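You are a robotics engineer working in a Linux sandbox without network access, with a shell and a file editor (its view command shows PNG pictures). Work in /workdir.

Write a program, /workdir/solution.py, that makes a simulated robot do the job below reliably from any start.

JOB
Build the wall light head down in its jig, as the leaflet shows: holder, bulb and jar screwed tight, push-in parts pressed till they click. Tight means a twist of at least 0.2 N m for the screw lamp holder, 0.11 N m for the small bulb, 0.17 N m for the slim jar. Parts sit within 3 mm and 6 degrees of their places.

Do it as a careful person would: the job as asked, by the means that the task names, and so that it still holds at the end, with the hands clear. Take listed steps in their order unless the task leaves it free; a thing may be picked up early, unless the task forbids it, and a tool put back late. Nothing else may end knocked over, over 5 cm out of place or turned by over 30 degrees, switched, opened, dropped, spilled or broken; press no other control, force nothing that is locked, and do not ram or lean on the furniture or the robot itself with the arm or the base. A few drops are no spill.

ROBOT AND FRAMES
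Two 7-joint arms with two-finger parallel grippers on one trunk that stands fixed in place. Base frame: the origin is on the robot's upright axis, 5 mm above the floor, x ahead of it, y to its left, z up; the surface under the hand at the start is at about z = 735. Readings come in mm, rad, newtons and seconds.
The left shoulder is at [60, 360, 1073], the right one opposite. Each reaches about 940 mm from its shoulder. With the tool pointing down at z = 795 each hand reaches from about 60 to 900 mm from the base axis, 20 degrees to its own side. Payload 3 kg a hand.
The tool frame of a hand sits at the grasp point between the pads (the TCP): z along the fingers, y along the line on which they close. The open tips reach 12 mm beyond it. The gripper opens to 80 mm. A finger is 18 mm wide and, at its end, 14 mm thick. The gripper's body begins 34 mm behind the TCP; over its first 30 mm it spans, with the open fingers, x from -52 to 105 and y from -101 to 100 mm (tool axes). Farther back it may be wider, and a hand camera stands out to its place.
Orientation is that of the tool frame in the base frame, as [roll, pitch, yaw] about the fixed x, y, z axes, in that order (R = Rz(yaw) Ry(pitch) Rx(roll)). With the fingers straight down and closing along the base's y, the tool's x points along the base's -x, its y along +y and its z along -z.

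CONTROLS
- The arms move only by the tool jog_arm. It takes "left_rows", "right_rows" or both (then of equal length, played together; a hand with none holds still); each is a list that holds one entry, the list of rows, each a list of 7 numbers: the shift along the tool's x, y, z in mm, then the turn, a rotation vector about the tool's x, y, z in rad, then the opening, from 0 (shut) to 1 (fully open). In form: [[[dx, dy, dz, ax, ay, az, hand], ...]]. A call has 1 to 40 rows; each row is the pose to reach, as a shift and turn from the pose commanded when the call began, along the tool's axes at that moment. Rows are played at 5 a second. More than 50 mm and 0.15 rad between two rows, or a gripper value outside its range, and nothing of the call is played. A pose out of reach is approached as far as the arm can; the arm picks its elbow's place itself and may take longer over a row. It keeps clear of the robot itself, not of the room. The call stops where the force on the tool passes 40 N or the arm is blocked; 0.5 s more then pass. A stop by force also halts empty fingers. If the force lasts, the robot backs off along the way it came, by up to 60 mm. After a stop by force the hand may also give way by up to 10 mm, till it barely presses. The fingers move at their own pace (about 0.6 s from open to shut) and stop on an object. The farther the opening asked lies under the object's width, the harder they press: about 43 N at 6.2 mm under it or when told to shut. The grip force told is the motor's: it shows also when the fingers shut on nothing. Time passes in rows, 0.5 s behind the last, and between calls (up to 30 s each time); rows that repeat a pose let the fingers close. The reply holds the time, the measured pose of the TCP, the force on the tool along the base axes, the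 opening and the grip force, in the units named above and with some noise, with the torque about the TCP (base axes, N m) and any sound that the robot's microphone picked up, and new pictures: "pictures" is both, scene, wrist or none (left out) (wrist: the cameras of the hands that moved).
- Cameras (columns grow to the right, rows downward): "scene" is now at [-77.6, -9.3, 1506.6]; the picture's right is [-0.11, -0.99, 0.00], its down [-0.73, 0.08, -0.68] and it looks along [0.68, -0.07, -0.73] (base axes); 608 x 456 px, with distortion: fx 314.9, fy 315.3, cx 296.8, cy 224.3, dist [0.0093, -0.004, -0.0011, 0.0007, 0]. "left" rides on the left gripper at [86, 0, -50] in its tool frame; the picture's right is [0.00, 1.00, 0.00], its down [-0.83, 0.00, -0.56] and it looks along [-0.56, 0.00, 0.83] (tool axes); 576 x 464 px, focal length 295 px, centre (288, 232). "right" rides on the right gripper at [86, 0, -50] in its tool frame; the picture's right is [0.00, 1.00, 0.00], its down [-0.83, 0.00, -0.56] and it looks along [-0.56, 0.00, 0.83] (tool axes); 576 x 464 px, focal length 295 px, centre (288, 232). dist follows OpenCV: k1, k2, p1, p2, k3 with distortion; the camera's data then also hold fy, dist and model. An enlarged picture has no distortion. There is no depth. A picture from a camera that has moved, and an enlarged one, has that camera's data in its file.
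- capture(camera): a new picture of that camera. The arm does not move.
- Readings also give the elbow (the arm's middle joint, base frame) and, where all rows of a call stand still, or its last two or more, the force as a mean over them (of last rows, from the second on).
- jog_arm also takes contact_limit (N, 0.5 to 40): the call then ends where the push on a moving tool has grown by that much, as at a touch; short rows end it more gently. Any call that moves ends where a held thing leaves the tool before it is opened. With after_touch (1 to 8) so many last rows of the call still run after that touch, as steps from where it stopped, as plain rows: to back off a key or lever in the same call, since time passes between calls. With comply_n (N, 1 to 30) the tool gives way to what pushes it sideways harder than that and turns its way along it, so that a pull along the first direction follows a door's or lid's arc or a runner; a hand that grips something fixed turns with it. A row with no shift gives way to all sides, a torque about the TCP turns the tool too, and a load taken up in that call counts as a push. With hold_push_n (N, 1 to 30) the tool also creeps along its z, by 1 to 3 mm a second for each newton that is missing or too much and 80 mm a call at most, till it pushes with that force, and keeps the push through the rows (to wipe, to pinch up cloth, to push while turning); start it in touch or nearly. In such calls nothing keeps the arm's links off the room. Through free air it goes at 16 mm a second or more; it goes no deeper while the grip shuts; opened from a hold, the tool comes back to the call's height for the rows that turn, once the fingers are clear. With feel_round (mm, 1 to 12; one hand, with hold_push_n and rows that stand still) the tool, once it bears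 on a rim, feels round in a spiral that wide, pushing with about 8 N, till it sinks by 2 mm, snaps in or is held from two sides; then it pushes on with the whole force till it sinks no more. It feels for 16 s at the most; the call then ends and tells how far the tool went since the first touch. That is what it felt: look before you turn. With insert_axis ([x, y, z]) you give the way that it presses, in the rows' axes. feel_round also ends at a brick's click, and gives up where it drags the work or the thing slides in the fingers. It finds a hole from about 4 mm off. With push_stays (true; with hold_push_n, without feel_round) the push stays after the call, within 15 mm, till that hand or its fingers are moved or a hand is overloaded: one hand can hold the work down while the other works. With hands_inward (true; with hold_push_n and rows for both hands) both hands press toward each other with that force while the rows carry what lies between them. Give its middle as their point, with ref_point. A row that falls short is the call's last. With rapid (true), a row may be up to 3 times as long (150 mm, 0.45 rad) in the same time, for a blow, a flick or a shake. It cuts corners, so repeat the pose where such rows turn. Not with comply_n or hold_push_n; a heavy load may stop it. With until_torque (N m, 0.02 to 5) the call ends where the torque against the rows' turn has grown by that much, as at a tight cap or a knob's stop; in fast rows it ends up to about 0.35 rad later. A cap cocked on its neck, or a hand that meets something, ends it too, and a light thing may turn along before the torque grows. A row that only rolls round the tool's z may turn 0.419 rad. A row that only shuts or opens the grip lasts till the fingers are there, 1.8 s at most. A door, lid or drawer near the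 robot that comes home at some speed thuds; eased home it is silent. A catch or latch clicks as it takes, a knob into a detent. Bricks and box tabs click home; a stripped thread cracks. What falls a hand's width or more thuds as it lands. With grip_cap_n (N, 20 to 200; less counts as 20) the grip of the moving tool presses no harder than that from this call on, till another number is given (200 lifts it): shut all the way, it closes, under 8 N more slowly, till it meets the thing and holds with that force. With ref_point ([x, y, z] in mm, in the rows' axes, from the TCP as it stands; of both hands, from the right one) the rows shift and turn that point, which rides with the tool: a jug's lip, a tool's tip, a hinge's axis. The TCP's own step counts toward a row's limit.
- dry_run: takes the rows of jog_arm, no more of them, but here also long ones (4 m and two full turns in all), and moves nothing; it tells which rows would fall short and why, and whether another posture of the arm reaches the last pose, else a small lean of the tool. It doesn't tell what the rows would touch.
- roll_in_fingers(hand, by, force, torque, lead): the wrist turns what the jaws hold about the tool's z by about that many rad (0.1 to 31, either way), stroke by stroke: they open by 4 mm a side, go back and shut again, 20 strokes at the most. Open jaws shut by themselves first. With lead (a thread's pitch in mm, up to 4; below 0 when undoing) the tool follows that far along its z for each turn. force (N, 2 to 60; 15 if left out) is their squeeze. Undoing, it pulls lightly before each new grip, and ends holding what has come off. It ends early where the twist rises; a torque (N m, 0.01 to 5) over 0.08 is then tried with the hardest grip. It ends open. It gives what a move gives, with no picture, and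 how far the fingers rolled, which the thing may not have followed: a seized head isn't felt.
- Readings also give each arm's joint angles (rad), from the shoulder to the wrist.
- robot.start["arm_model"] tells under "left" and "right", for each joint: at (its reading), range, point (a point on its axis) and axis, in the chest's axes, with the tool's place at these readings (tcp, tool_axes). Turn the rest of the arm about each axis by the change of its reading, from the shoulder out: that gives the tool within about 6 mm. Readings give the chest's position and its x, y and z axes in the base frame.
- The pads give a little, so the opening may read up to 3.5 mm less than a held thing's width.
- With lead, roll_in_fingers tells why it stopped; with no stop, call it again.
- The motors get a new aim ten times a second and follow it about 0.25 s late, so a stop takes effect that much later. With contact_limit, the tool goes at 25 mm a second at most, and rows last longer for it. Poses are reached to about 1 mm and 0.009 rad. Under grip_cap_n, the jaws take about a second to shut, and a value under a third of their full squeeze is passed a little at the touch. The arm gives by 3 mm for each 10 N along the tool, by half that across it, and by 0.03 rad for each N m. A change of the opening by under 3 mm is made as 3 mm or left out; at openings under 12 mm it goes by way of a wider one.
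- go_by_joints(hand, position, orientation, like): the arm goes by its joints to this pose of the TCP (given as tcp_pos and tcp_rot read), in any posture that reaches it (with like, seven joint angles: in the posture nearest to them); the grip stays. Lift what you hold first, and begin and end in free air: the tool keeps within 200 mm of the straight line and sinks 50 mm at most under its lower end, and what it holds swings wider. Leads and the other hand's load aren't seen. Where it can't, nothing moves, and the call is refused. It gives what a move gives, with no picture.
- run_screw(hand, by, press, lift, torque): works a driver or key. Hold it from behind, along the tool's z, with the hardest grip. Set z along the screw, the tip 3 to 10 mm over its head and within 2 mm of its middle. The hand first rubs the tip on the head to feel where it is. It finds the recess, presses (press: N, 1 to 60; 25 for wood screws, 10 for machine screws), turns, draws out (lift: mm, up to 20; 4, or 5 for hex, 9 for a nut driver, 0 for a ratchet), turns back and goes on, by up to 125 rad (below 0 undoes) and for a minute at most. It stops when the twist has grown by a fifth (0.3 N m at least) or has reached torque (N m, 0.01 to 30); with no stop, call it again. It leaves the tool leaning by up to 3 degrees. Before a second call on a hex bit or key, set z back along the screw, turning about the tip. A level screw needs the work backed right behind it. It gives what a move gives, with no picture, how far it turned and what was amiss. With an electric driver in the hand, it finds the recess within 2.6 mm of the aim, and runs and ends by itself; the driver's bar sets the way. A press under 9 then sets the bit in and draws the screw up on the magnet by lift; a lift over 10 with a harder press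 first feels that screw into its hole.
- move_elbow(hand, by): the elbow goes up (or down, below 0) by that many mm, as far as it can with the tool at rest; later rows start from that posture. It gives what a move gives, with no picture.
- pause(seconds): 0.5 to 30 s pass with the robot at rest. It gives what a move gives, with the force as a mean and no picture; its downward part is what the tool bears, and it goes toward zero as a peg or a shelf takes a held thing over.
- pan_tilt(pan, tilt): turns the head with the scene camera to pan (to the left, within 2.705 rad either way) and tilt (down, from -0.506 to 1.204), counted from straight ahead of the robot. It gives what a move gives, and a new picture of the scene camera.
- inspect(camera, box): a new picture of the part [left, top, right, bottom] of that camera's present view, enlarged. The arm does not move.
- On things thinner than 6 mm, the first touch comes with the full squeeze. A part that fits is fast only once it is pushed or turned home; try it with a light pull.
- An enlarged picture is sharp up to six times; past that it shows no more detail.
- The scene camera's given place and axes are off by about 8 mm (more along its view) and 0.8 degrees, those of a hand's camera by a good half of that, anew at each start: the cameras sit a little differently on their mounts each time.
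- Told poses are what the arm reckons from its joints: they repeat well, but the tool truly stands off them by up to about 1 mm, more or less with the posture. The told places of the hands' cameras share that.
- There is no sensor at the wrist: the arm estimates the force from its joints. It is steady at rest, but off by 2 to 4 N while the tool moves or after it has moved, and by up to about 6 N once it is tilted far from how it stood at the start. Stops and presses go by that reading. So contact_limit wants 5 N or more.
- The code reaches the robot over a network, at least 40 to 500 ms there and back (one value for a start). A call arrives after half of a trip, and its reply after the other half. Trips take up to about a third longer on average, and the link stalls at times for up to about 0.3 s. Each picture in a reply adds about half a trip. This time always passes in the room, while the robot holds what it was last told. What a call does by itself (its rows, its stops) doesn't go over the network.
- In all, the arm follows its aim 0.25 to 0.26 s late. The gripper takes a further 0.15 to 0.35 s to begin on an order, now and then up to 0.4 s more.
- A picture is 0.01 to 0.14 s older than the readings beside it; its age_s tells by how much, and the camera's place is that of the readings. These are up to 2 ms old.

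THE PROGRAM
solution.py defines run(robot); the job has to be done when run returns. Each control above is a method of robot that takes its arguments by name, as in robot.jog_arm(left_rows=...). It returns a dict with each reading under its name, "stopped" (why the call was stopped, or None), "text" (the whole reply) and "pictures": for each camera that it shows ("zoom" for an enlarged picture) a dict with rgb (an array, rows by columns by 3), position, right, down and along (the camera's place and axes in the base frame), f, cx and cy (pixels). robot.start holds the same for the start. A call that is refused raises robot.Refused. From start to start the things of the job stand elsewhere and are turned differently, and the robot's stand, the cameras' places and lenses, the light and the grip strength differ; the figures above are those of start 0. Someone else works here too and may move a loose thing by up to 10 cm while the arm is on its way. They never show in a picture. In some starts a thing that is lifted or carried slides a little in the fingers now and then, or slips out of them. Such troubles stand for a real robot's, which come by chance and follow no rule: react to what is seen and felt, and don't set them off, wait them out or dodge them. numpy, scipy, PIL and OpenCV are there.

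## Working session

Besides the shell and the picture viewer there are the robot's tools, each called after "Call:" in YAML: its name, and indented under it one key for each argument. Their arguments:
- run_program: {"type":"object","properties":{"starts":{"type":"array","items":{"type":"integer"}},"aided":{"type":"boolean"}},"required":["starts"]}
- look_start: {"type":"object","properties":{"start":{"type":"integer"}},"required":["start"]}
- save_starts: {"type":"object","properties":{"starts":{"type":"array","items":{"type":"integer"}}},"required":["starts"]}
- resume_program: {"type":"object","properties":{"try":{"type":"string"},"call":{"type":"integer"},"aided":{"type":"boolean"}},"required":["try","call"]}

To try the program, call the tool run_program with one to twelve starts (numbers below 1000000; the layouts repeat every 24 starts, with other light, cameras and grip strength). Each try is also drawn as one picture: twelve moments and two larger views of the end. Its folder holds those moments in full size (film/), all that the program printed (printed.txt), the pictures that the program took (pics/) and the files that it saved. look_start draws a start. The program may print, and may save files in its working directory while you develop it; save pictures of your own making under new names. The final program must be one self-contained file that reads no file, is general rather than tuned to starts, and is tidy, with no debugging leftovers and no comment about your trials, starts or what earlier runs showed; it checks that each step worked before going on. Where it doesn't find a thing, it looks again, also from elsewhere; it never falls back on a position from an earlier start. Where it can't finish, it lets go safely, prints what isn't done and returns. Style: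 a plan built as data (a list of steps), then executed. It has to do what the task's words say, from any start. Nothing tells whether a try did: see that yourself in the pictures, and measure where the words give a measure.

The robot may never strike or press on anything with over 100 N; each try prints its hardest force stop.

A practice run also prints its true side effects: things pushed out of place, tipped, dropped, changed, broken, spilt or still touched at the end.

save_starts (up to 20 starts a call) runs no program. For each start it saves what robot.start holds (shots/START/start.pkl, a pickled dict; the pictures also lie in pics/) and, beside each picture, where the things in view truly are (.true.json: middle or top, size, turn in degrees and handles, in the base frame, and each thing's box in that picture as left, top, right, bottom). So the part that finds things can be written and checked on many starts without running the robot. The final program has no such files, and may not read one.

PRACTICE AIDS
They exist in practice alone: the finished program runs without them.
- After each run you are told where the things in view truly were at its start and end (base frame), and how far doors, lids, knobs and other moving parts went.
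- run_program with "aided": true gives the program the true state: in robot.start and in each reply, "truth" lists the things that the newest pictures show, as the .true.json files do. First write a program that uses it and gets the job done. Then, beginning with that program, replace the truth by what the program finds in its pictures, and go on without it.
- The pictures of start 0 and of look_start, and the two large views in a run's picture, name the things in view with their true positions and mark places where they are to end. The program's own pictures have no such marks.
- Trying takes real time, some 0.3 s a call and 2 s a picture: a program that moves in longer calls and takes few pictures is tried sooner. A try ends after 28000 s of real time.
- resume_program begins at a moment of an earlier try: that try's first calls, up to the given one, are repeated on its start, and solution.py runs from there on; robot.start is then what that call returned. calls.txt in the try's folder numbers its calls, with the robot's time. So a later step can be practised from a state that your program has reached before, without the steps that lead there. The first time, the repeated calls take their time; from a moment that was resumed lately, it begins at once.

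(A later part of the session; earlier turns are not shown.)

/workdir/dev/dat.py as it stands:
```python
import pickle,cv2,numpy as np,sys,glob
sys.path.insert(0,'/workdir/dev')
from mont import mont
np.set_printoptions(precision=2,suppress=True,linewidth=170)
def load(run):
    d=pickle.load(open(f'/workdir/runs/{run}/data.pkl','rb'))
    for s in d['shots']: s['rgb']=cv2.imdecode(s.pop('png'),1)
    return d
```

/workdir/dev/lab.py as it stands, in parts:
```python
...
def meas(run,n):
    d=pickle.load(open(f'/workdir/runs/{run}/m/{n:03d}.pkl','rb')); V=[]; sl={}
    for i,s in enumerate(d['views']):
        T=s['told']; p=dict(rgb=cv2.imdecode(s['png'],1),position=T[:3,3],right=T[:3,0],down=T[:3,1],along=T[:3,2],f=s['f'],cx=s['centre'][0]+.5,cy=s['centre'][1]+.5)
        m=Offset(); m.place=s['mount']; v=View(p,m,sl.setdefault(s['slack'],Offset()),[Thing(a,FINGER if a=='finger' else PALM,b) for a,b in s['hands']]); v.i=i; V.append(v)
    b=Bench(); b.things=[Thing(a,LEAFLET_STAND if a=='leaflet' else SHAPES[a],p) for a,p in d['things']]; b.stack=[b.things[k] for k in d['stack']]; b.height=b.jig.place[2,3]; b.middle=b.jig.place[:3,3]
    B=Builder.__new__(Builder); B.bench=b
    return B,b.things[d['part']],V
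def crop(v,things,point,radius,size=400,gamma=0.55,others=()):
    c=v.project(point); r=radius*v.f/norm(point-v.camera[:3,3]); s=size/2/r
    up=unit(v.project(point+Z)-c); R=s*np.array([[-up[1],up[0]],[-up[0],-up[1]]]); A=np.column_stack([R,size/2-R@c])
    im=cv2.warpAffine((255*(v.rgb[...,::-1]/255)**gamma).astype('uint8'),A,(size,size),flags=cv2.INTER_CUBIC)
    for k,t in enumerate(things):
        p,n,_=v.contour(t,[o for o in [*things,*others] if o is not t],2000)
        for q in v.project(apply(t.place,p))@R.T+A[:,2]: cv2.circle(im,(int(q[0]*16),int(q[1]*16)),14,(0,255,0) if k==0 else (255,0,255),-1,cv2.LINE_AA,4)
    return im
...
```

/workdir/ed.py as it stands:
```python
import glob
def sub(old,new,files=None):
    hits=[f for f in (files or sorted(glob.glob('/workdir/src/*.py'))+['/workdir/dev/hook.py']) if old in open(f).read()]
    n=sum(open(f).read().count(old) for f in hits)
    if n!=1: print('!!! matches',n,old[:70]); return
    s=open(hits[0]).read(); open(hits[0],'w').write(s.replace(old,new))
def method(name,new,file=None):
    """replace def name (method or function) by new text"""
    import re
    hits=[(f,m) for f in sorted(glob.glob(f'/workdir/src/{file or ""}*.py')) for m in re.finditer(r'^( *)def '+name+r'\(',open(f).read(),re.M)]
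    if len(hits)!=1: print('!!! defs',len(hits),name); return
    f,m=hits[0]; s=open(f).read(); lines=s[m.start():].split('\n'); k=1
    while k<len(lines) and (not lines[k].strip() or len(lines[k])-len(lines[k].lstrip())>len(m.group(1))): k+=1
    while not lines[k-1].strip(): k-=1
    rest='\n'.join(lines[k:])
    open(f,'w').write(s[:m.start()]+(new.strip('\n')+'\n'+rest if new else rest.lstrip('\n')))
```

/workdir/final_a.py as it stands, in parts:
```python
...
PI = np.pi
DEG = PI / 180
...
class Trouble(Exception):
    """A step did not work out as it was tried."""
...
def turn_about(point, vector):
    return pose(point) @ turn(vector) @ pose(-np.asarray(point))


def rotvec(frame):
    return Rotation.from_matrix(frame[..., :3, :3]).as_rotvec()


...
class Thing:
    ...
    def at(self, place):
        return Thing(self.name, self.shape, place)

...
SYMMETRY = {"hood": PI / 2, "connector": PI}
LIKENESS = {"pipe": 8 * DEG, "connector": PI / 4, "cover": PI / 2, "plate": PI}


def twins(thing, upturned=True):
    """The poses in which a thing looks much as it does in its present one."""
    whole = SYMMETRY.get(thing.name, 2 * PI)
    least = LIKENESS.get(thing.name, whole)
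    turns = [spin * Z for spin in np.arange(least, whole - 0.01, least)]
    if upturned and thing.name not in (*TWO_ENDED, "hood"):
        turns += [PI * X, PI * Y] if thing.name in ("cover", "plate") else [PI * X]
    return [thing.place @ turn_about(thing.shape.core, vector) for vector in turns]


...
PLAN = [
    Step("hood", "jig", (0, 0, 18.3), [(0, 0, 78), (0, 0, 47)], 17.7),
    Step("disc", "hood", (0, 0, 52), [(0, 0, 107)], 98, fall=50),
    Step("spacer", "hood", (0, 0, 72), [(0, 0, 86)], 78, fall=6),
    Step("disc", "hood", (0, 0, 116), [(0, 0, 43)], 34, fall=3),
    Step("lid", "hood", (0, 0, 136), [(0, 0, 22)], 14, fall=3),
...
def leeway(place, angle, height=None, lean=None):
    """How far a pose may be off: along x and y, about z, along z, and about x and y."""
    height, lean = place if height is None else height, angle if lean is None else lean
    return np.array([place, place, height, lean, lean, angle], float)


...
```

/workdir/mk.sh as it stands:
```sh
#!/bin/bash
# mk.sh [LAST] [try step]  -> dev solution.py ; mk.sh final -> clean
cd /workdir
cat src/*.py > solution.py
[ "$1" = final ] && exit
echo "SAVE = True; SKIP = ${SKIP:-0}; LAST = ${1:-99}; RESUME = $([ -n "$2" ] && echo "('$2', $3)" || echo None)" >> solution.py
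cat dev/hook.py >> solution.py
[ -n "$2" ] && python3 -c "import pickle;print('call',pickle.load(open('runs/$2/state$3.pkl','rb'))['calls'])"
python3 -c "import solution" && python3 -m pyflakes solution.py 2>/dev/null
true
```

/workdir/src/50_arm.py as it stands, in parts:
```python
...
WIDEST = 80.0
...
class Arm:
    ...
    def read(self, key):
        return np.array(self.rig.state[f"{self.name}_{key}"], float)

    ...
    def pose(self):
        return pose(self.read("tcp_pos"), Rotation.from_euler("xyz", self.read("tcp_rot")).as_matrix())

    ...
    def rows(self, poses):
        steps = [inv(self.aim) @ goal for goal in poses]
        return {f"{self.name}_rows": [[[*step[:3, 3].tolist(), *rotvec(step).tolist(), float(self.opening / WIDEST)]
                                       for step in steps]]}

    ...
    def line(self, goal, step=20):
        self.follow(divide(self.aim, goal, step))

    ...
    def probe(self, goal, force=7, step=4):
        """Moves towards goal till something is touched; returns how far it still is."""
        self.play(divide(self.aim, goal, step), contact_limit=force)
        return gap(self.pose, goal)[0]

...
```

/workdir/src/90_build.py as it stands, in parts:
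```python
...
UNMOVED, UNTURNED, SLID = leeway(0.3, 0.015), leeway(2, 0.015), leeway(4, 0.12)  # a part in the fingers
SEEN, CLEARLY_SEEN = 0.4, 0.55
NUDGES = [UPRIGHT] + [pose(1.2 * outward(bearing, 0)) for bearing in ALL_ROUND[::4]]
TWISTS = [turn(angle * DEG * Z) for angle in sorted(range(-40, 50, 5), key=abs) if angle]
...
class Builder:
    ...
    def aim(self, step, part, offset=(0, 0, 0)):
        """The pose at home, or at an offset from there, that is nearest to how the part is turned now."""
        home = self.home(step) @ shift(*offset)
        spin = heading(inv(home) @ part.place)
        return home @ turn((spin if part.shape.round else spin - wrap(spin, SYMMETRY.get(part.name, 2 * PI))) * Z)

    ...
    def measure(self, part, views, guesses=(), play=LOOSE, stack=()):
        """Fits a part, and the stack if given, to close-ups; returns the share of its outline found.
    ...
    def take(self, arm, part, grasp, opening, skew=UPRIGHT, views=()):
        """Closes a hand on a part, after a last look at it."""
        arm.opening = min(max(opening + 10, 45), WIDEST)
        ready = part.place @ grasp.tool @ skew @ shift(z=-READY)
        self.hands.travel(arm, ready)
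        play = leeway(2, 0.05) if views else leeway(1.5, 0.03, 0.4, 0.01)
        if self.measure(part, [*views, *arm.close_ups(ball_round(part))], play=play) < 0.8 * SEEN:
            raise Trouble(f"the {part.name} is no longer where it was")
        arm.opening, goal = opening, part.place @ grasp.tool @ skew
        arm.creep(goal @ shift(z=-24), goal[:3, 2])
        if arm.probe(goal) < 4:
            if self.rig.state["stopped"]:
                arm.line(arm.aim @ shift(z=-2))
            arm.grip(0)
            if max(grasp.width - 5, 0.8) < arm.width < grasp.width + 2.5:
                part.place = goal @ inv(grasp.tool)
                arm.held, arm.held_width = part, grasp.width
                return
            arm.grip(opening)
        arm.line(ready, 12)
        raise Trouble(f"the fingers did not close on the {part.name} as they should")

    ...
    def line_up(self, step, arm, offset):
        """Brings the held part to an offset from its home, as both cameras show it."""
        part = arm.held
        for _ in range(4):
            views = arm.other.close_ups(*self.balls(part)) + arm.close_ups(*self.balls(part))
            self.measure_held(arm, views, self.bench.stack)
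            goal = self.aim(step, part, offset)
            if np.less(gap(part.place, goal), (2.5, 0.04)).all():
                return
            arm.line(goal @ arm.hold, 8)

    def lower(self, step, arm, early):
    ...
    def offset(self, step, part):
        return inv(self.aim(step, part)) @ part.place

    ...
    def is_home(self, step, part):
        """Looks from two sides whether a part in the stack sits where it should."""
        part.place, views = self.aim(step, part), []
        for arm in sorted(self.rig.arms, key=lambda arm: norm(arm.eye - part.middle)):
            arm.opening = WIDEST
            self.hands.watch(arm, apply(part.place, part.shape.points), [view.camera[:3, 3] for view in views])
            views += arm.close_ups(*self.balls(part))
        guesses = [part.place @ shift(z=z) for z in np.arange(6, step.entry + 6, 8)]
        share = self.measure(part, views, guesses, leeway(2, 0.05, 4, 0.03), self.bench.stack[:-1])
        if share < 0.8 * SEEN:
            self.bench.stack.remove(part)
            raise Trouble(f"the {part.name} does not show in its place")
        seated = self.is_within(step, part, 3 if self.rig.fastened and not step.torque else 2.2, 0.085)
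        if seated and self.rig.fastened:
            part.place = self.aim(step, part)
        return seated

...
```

View /tmp/c.jpg

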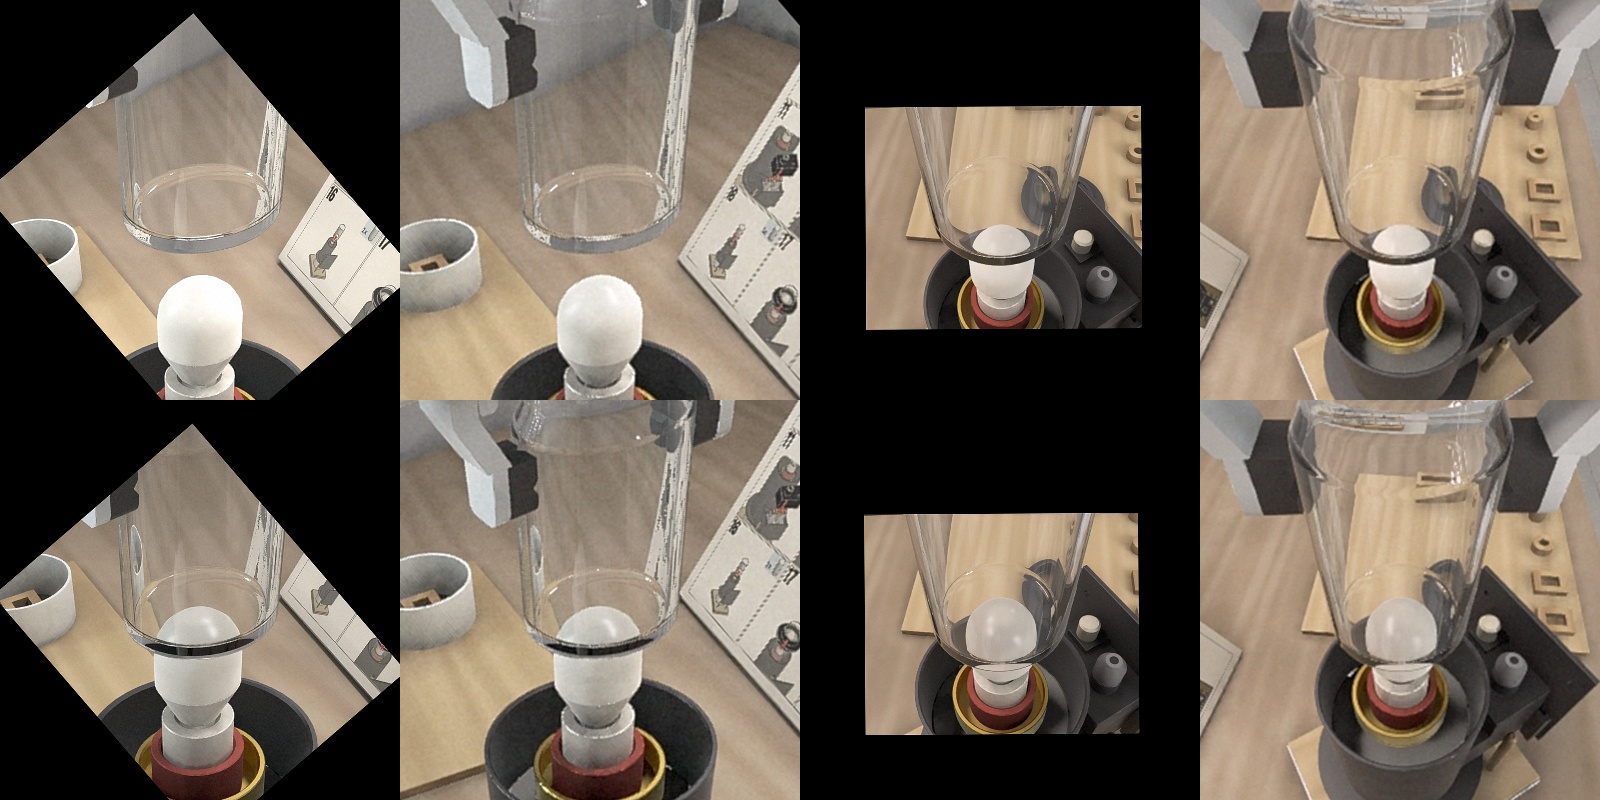

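```bash
cd /workdir && cat src/30_fit.py | sed -n 60,190p; grep -n "core\|def looks" src/10_shape.py; cat > /tmp/c.py <<'EOF'
exec(open('/workdir/dev/lab.py').read())
B,p,V=meas('045_start126',185); rows=[]
for pl in [p.place]+twins(p):
    p.place=pl; s=B.measure(p,V); print(s,p.middle)
    rows.append(np.hstack([crop(v,[p],p.middle,65,500,0.8) for v in V]))
cv2.imwrite('/tmp/c.jpg',np.vstack(rows))
EOF
python3 /tmp/c.py; grep "find jar" runs/045_start126/log.txt
```

```text
        run = self.pixels(apply(local, points + tangents)) - pixels
        long = np.linalg.norm(run, axis=1) * apply(local, points)[:, 2] / self.f > 0.25
        keep = np.flatnonzero(self.inside(pixels) & long)
        keep = keep[sample(len(keep), 2 * most)]
        shown, faint = thing.shape.showing(inv(local)[:3, 3], points[keep], outward[keep])
        shown[shown] = self.sees(apply(thing.place, points + 0.15 * outward)[keep[shown]], others)
        return points[keep[shown]], unit(run[keep[shown], ::-1] * (1, -1)), faint[shown]

    def edges(self, pixels, normals, reach, glass):
        """For each outline pixel, how far along its normal the picture's edge lies, and how clear it is."""
        scale = 4 if reach >= 20 else 2 if reach >= 9 or glass else 1
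        channels = np.column_stack([np.eye(3), PALENESS * (4 if glass else 1.5)]).astype(np.float32)
        steps = np.arange(-int(reach / scale) - 4, int(reach / scale) + 5) * scale
        line = pixels[:, None] + steps[:, None] * normals[:, None]
        aside = 2 * scale * (normals[:, ::-1] * (1, -1))[:, None]
        low, high = np.maximum([line.min(axis=(0, 1)) - 5 * scale, line.max(axis=(0, 1)) + 6 * scale], 0).astype(int)
        patch = cv2.GaussianBlur(self.rgb[low[1]:high[1], low[0]:high[0]], (0, 0), 0.7 * scale)
        left, middle, right = (cv2.remap(patch, (line + k * aside - low).astype(np.float32), None,
                                         cv2.INTER_LINEAR, borderMode=cv2.BORDER_REPLICATE) @ channels
                               for k in (-1, 0, 1))
        profile = (left + middle + right) / 3
        slope = np.linalg.norm(profile[:, 2:] - profile[:, :-2], axis=2)
        askew = np.linalg.norm(right - left, axis=2)[:, 2:-2] / 2
        before, here, after = slope[:, :-2], slope[:, 1:-1], slope[:, 2:]
        contrast = np.maximum(here - askew - np.percentile(slope, 20, axis=1, keepdims=True), 0)
        contrast /= 40 + profile[:, 2:-2, :3].mean(axis=2)
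        clear = contrast ** 2 / (contrast ** 2 + 0.05 ** 2) * (here >= before) * (here > after)
        merit = clear * contrast ** 0.3 * np.exp(-(steps[2:-2] / reach) ** 2)
        best = np.arange(len(pixels)), merit.argmax(axis=1)
        bend = np.minimum(before[best] + after[best] - 2 * here[best], -1e-3)
        return steps[2:-2][best[1]] + scale * np.clip((before[best] - after[best]) / (2 * bend), -1, 1), clear[best]


Match = namedtuple("Match", "view thing points normals faint found clear grain")


def match(view, thing, others, reach, most=120):
    """Pairs the outline of a thing with the edges of a picture up to reach mm away."""
    points, normals, faint = view.contour(thing, [other for other in others if other is not thing], most)
    if len(points) < 6:
        return None
    local = apply(inv(view.camera) @ thing.place, points)
    grain = np.median(local[:, 2]) / view.f
    pixels = view.pixels(local)
    offsets, clear = view.edges(pixels, normals, float(np.clip(reach / grain, 2.5, 60)), thing.shape.colour == GLASS)
    return Match(view, thing, points, normals, faint, (pixels * normals).sum(axis=1) + offsets, clear, grain)


def misses(pair):
    local = apply(inv(pair.view.camera) @ pair.thing.place, pair.points)
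    return (pair.view.pixels(local) * pair.normals).sum(axis=1) - pair.found, local


def share_found(pairs):
    hits, lacks = 0.0, 8.0
    for pair in pairs:
        found = pair.clear / (1 + (misses(pair)[0] / max(1.0, 0.3 / pair.grain)) ** 4)
        hits, lacks = hits + found.sum(), lacks + (1 - found) @ np.where(pair.faint, 0.3, 1)
    return hits / (hits + lacks)


def orange_found(views, thing):
    """How red the pictures are where a thing is orange, which tells its two ends apart."""
    points = apply(thing.place, thing.shape.skin[thing.shape.skin[:, 6] == ORANGE, :3])
    if not views or not len(points):
        return 0.0
    shown = [cv2.remap(view.rgb, np.float32([view.project(points)]), None, cv2.INTER_LINEAR)[0] for view in views]
    red, _, blue = np.vstack(shown).T + 10.0
    return np.mean((red - blue) / (red + blue))


def leeway(place, angle, height=None, lean=None):
    """How far a pose may be off: along x and y, about z, along z, and about x and y."""
    height, lean = place if height is None else height, angle if lean is None else lean
    return np.array([place, place, height, lean, lean, angle], float)


SLACK = leeway(0.25, 0.0008)


def members(item):
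    return item if isinstance(item, tuple) else (item,)


def sensitivities(pair, local, items):
    """How the misses of a match change with a shift and a turn of each item."""
    push = np.column_stack([pair.normals, -(pair.normals * local[:, :2]).sum(axis=1) / local[:, 2]])
    push *= pair.view.f / local[:, 2:]
    jacobian = np.zeros((len(push), len(items), 6))
    for k, item in enumerate(items):
        if item in (pair.view.mount, pair.view.slack):
            jacobian[:, k] = -np.hstack([push, np.cross(local, push)])
        elif pair.thing in members(item):
            way = push @ pair.view.camera[:3, :3].T
            lever = apply(pair.thing.place, pair.points) - members(item)[0].middle
            jacobian[:, k] = np.hstack([way, np.cross(lever, way)])
    return jacobian.reshape(len(push), -1)


def fit(views, things, free, others=(), reaches=(4, 2, 1, 0.5), most=120):
    """Moves things and cameras till the outlines lie on the pictures' edges.

    free maps each camera offset, thing, or tuple of things that move as one, to its leeway.
    Returns the share of each thing's outline that was found.
    """
    stiff = np.concatenate([np.zeros(0), *free.values()]) ** -2.0
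    moved = np.zeros(len(stiff))
    others = list(dict.fromkeys([*things, *others]))
    for reach in reaches:
        pairs = [match(view, thing, others, reach, most) for view in views for thing in things]
        pairs = [pair for pair in pairs if pair]
        for width in (0.6, 0.35, 0.2) if free else ():
            normal, pull = np.diag(stiff), stiff * moved
            for pair in pairs:
                miss, local = misses(pair)
                jacobian = sensitivities(pair, local, free)
                sigma = max(0.6, width * reach / pair.grain)
                weight = pair.clear / (1 + (miss / sigma) ** 2 / 2) ** 2 / (1.5 + 0.5 * sigma) ** 2
                normal += jacobian.T @ (jacobian * weight[:, None])
                pull += jacobian.T @ (weight * miss)
            steps = -np.linalg.solve(normal, pull)
            moved += steps
            for item, step in zip(free, steps.reshape(-1, 6)):
                if isinstance(item, Offset):
                    item.place = item.place @ pose(step[:3], turn(step[3:]))
                    continue
                change = pose(step[:3]) @ turn_about(members(item)[0].middle, step[3:])
                for thing in members(item):
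                    thing.place = change @ thing.place
    return [share_found([pair for pair in pairs if pair.thing is thing]) for thing in things]
53:    centre that of its surface, and core that of its largest solid.
79:        self.core = max(map(bounds, solids), key=lambda box: np.ptp(box, axis=1).prod()).mean(axis=1)
139:    def looks(self, eye):
0.4068638724693815 [ 664.62 -403.28  783.81]
0.27753767905269977 [ 661.68 -401.79  784.32]
 247  find jar 0.36 <622.8 -377.4 784.1|50.7 73.8 55.6>
```

View /tmp/c.jpg

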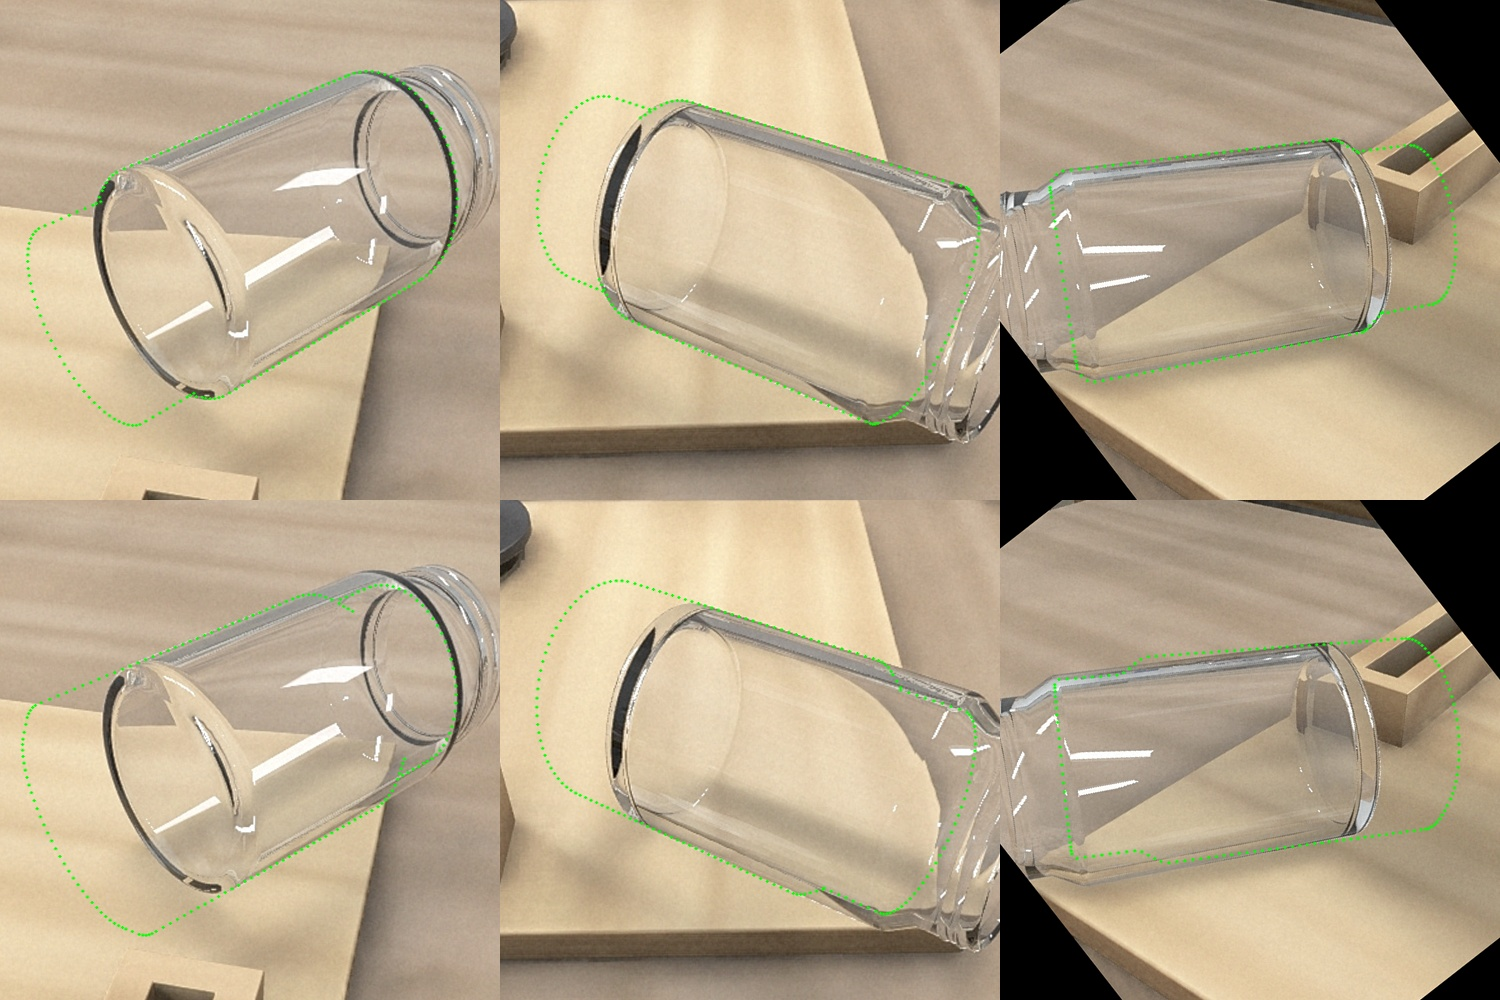

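```bash
cd /workdir && python3 - <<'EOF'
exec(open('ed.py').read())
sub('''    return [thing.place @ turn_about(thing.shape.core, vector) for vector in turns]''','''    pivots = [thing.shape.core, JAR_BARREL] if thing.name == "jar" else [thing.shape.core]
    return [thing.place @ turn_about(pivot, vector) for pivot in pivots for vector in turns]''')
sub('''LIKENESS = {"pipe": 8 * DEG, "connector": PI / 4, "cover": PI / 2, "plate": PI}
''','''LIKENESS = {"pipe": 8 * DEG, "connector": PI / 4, "cover": PI / 2, "plate": PI}
JAR_BARREL = 57 * Z  # the middle of the part of the jar that shows best
''')
sub('''            arm.line(goal @ arm.hold, 8)
''','''            short = arm.probe(goal @ arm.hold)
        if short > 4:
            raise Trouble(f"the {part.name} is blocked on its way in")
''')
sub('''        arm.opening, goal = opening, part.place''','''        arm.opening, goal = min(opening, WIDEST), part.place''')
EOF
grep -E "verify" runs/045_start137/log.txt | sed -n 9,23p | sed 's/ *verify 0.00//' | tr '\n' ' '; cat > /tmp/c.py <<'EOF'
exec(open('/workdir/dev/lab.py').read())
B,p,V=meas('045_start126',185); print(B.measure(p,V,twins(p)),p.middle)
B,p,V=meas('045_start137',111); home=p.place
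s=B.measure(p,V,[],leeway(2, 0.05, 4, 0.03), B.bench.stack[:-1]); print(s)
ims=[]
for v in (V[0],V[2]):
    ims.append(np.hstack([crop(v,t,p.middle,30,500,0.8,B.bench.stack[:-1]) for t in ([],[p],[p.at(B.aim(PLAN[9],p))])]))
cv2.imwrite('/tmp/c.jpg',np.vstack(ims))
EOF
python3 /tmp/c.py
```

```text
 616 <-1.6 -0.2 0.4|-0.4 2.1 -1.6>  682 <-3.0 -0.3 1.4|-0.5 5.2 -1.2>  697 <-2.9 -0.3 0.2|-0.4 5.1 -1.2>  710 <-3.1 -0.3 0.2|-0.5 5.3 -1.0>  723 <-3.0 -0.4 0.2|-0.6 5.4 -1.0>  736 <-2.9 -0.4 0.2|-0.6 5.2 -1.1>  749 <-2.9 -0.3 0.2|-0.6 5.2 -1.1>  762 <-2.9 -0.3 0.2|-0.5 5.2 -0.9>  775 <-2.8 -0.3 0.2|-0.5 5.0 -1.0>  788 <-2.7 -0.4 0.2|-0.6 4.8 -1.0>  801 <-2.7 -0.3 0.1|-0.5 4.9 -0.9>  814 <-2.8 -0.3 0.2|-0.5 5.0 -0.9>  827 <-2.7 -0.3 0.1|-0.5 4.7 -0.9>  883 <0.2 -0.4 0.2|-0.3 -0.3 -0.3>  947 <-0.0 0.1 0.4|0.1 0.8 -0.0> 0.5404931651980628 [ 679.95 -413.53  783.74]
0.6930102761249349
```

View /tmp/c.jpg

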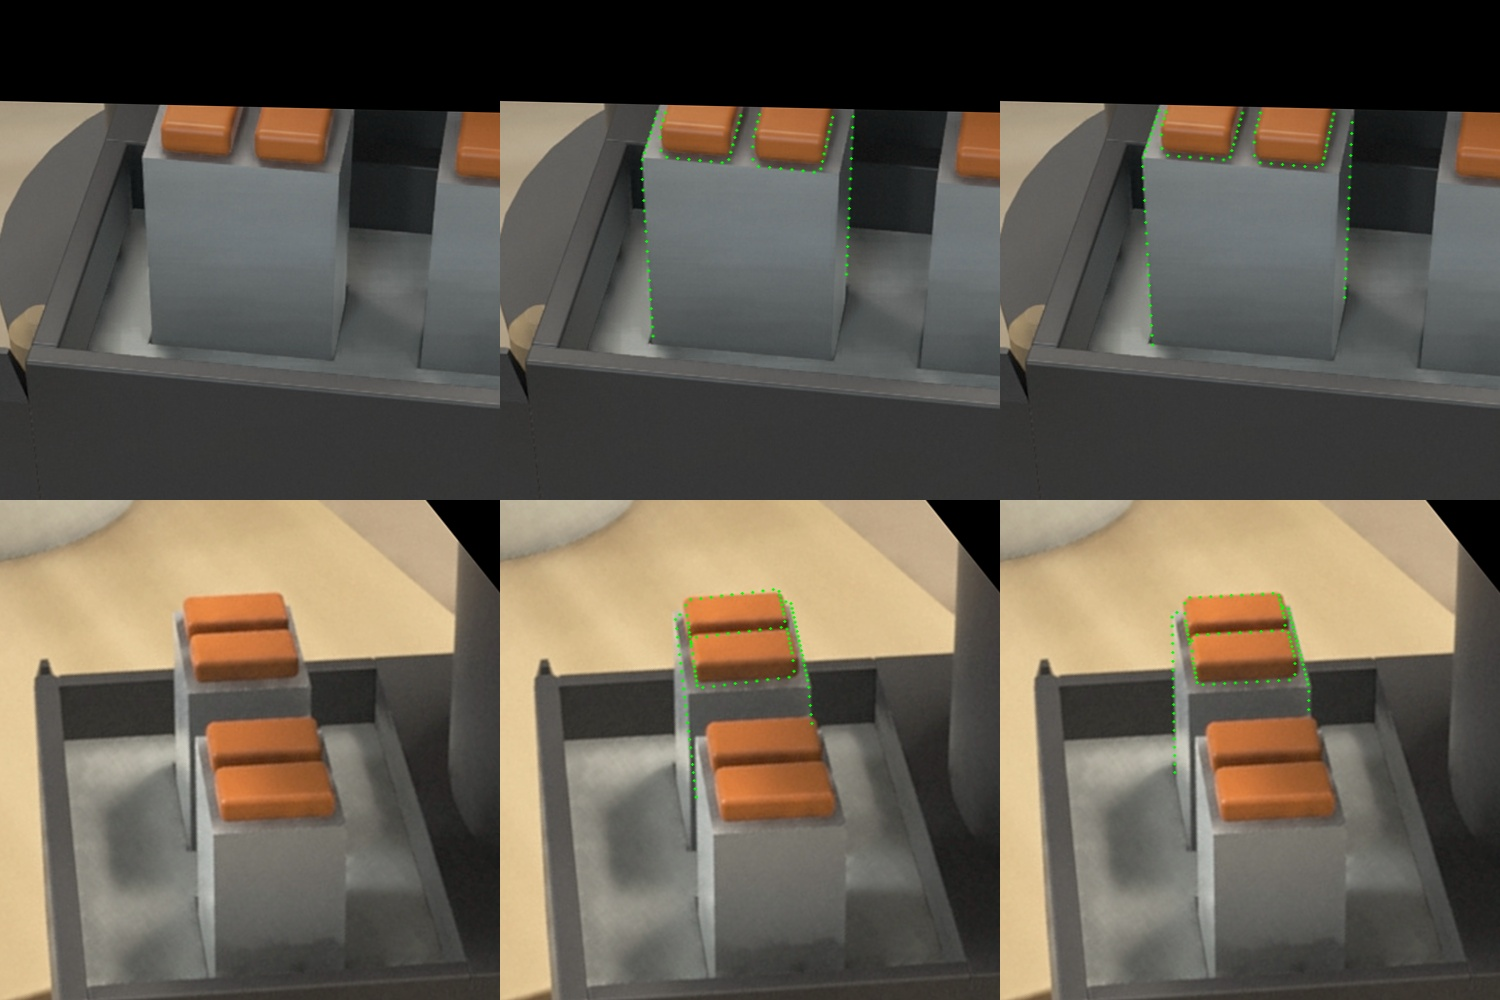

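```bash
cd /workdir && python3 - <<'EOF'
exec(open('ed.py').read())
sub('''        share = self.measure(part, views, guesses, leeway(2, 0.05, 4, 0.03), self.bench.stack[:-1])
''','''        clicked = self.rig.fastened and not step.torque
        share = self.measure(part, views, guesses, IN_CATCH if clicked else IN_SEAT, self.bench.stack[:-1])
''')
sub('''3 if self.rig.fastened and not step.torque else 2.2, 0.085)''','''3 if clicked else 2.2, 0.085)''')
sub('''SEEN, CLEARLY_SEEN = 0.4, 0.55
''','''IN_SEAT, IN_CATCH = leeway(2, 0.05, 4, 0.03), leeway(2, 0.02, 4, 0.008)  # a part in the stack
SEEN, CLEARLY_SEEN = 0.4, 0.55
''')
EOF
cat > /tmp/c.py <<'EOF'
exec(open('/workdir/dev/lab.py').read())
import sys
if sys.argv[1]=='0':
  for n in (111,113):
    B,p,V=meas('045_start137',n); s=B.measure(p,V,[],IN_CATCH, B.bench.stack[:-1]); o=B.offset(PLAN[9],p); print(s,o[:3,3].round(1),(rotvec(o)/DEG).round(1))
for f in sorted(glob.glob('/workdir/runs/0[2-9]*/log.txt'))[int(sys.argv[1])::2]:
    run=f.split('/')[-2]; t=open(f).read()
    for n,old in re.findall(r'study jar\n(?:.*\n)*?.* m(\d+) jar \d+ share ([\d.]+)',t):
        try: B,p,V=meas(run,int(n))
        except Exception: continue
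        out=[]; z0=p.place[:3,2]
        for pl in [p.place]+twins(p):
            p.place=pl; out.append(B.measure(p,V))
            for v in V: v.slack.place=pose()
        print(run[9:],'U' if abs(z0[2])>.9 else 'L',old,*[f'{s*100:.0f}' for s in out],end='; ',flush=True)
EOF
(python3 /tmp/c.py 1 > /tmp/c1.txt &); timeout 500 python3 /tmp/c.py 0; sleep 15; cat /tmp/c1.txt
```

```text
0.7656785678858661 [-0.2  0.   0.3] [-0.  -0.  -0.2]
0.783608854042027 [-0.2  0.   0.3] [-0.1 -0.  -0.1]
48 L 0.64 54 29 39; 50 L 0.63 53 24 25; 53 L 0.61 60 34 40; 62 U 0.62 59 34 63; 52 L 0.67 71 40 52; 59 L 0.60 59 35 44; 64 L 0.65 67 39 38; 64 L 0.62 63 36 48; 71 U 0.62 64 34 56; 54 L 0.55 64 35 44; 57 L 0.55 56 36 35; 63 U 0.53 60 41 52; 67 L 0.54 59 42 43; 60 L 0.63 67 40 48; 78 L 0.53 58 39 42; 87 U 0.57 65 33 51; 91 L 0.59 63 48 44; 128 L 0.74 70 49 46; 150 L 0.59 60 34 44; 126 L 0.43 41 24 54; 126 U 0.47 44 46 31; 131 L 0.06 4 7 4; 131 L 0.66 66 42 52; 133 L 0.50 50 33 33; 136 L 0.71 71 41 40; 136 L 0.69 69 36 46; 49 L 0.57 62 44 37; 51 L 0.61 62 36 44; 58 L 0.64 65 36 52; 69 U 0.68 66 38 63; 56 L 0.59 63 37 42; 61 L 0.46 55 28 33; 65 U 0.48 53 37 50; 74 L 0.34 37 24 25; 74 L 0.64 66 41 42; 55 L 0.61 57 46 51; 60 L 0.61 67 34 48; 60 U 0.61 61 38 57; 60 U 0.51 54 35 57; 66 L 0.30 32 20 18; 66 L 0.63 67 36 48; 70 L 0.68 67 36 29; 68 L 0.60 68 42 48; 68 L 0.70 73 42 60; 79 L 0.56 57 37 43; 89 U 0.63 66 38 54; 120 L 0.59 58 45 40; 127 L 0.60 60 42 46; 129 L 0.48 48 33 35; 174 L 0.59 31 56 28; 130 L 0.69 68 39 37; 132 L 0.65 64 35 46; 135 U 0.58 59 43 60; 137 U 0.60 60 36 51; 
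```

```bash
cd /workdir && python3 - <<'EOF'
exec(open('ed.py').read())
sub('''    pivots = [thing.shape.core, JAR_BARREL] if thing.name == "jar" else [thing.shape.core]
''','''    pivots = [thing.shape.core]
    if thing.name == "jar" and abs(thing.place[2, 2]) < 0.5:
        pivots.append(JAR_BARREL)
''')
EOF
./mk.sh; rm -rf runs/0[01]*/pics runs/02*/pics
```

```text
(no output)
```

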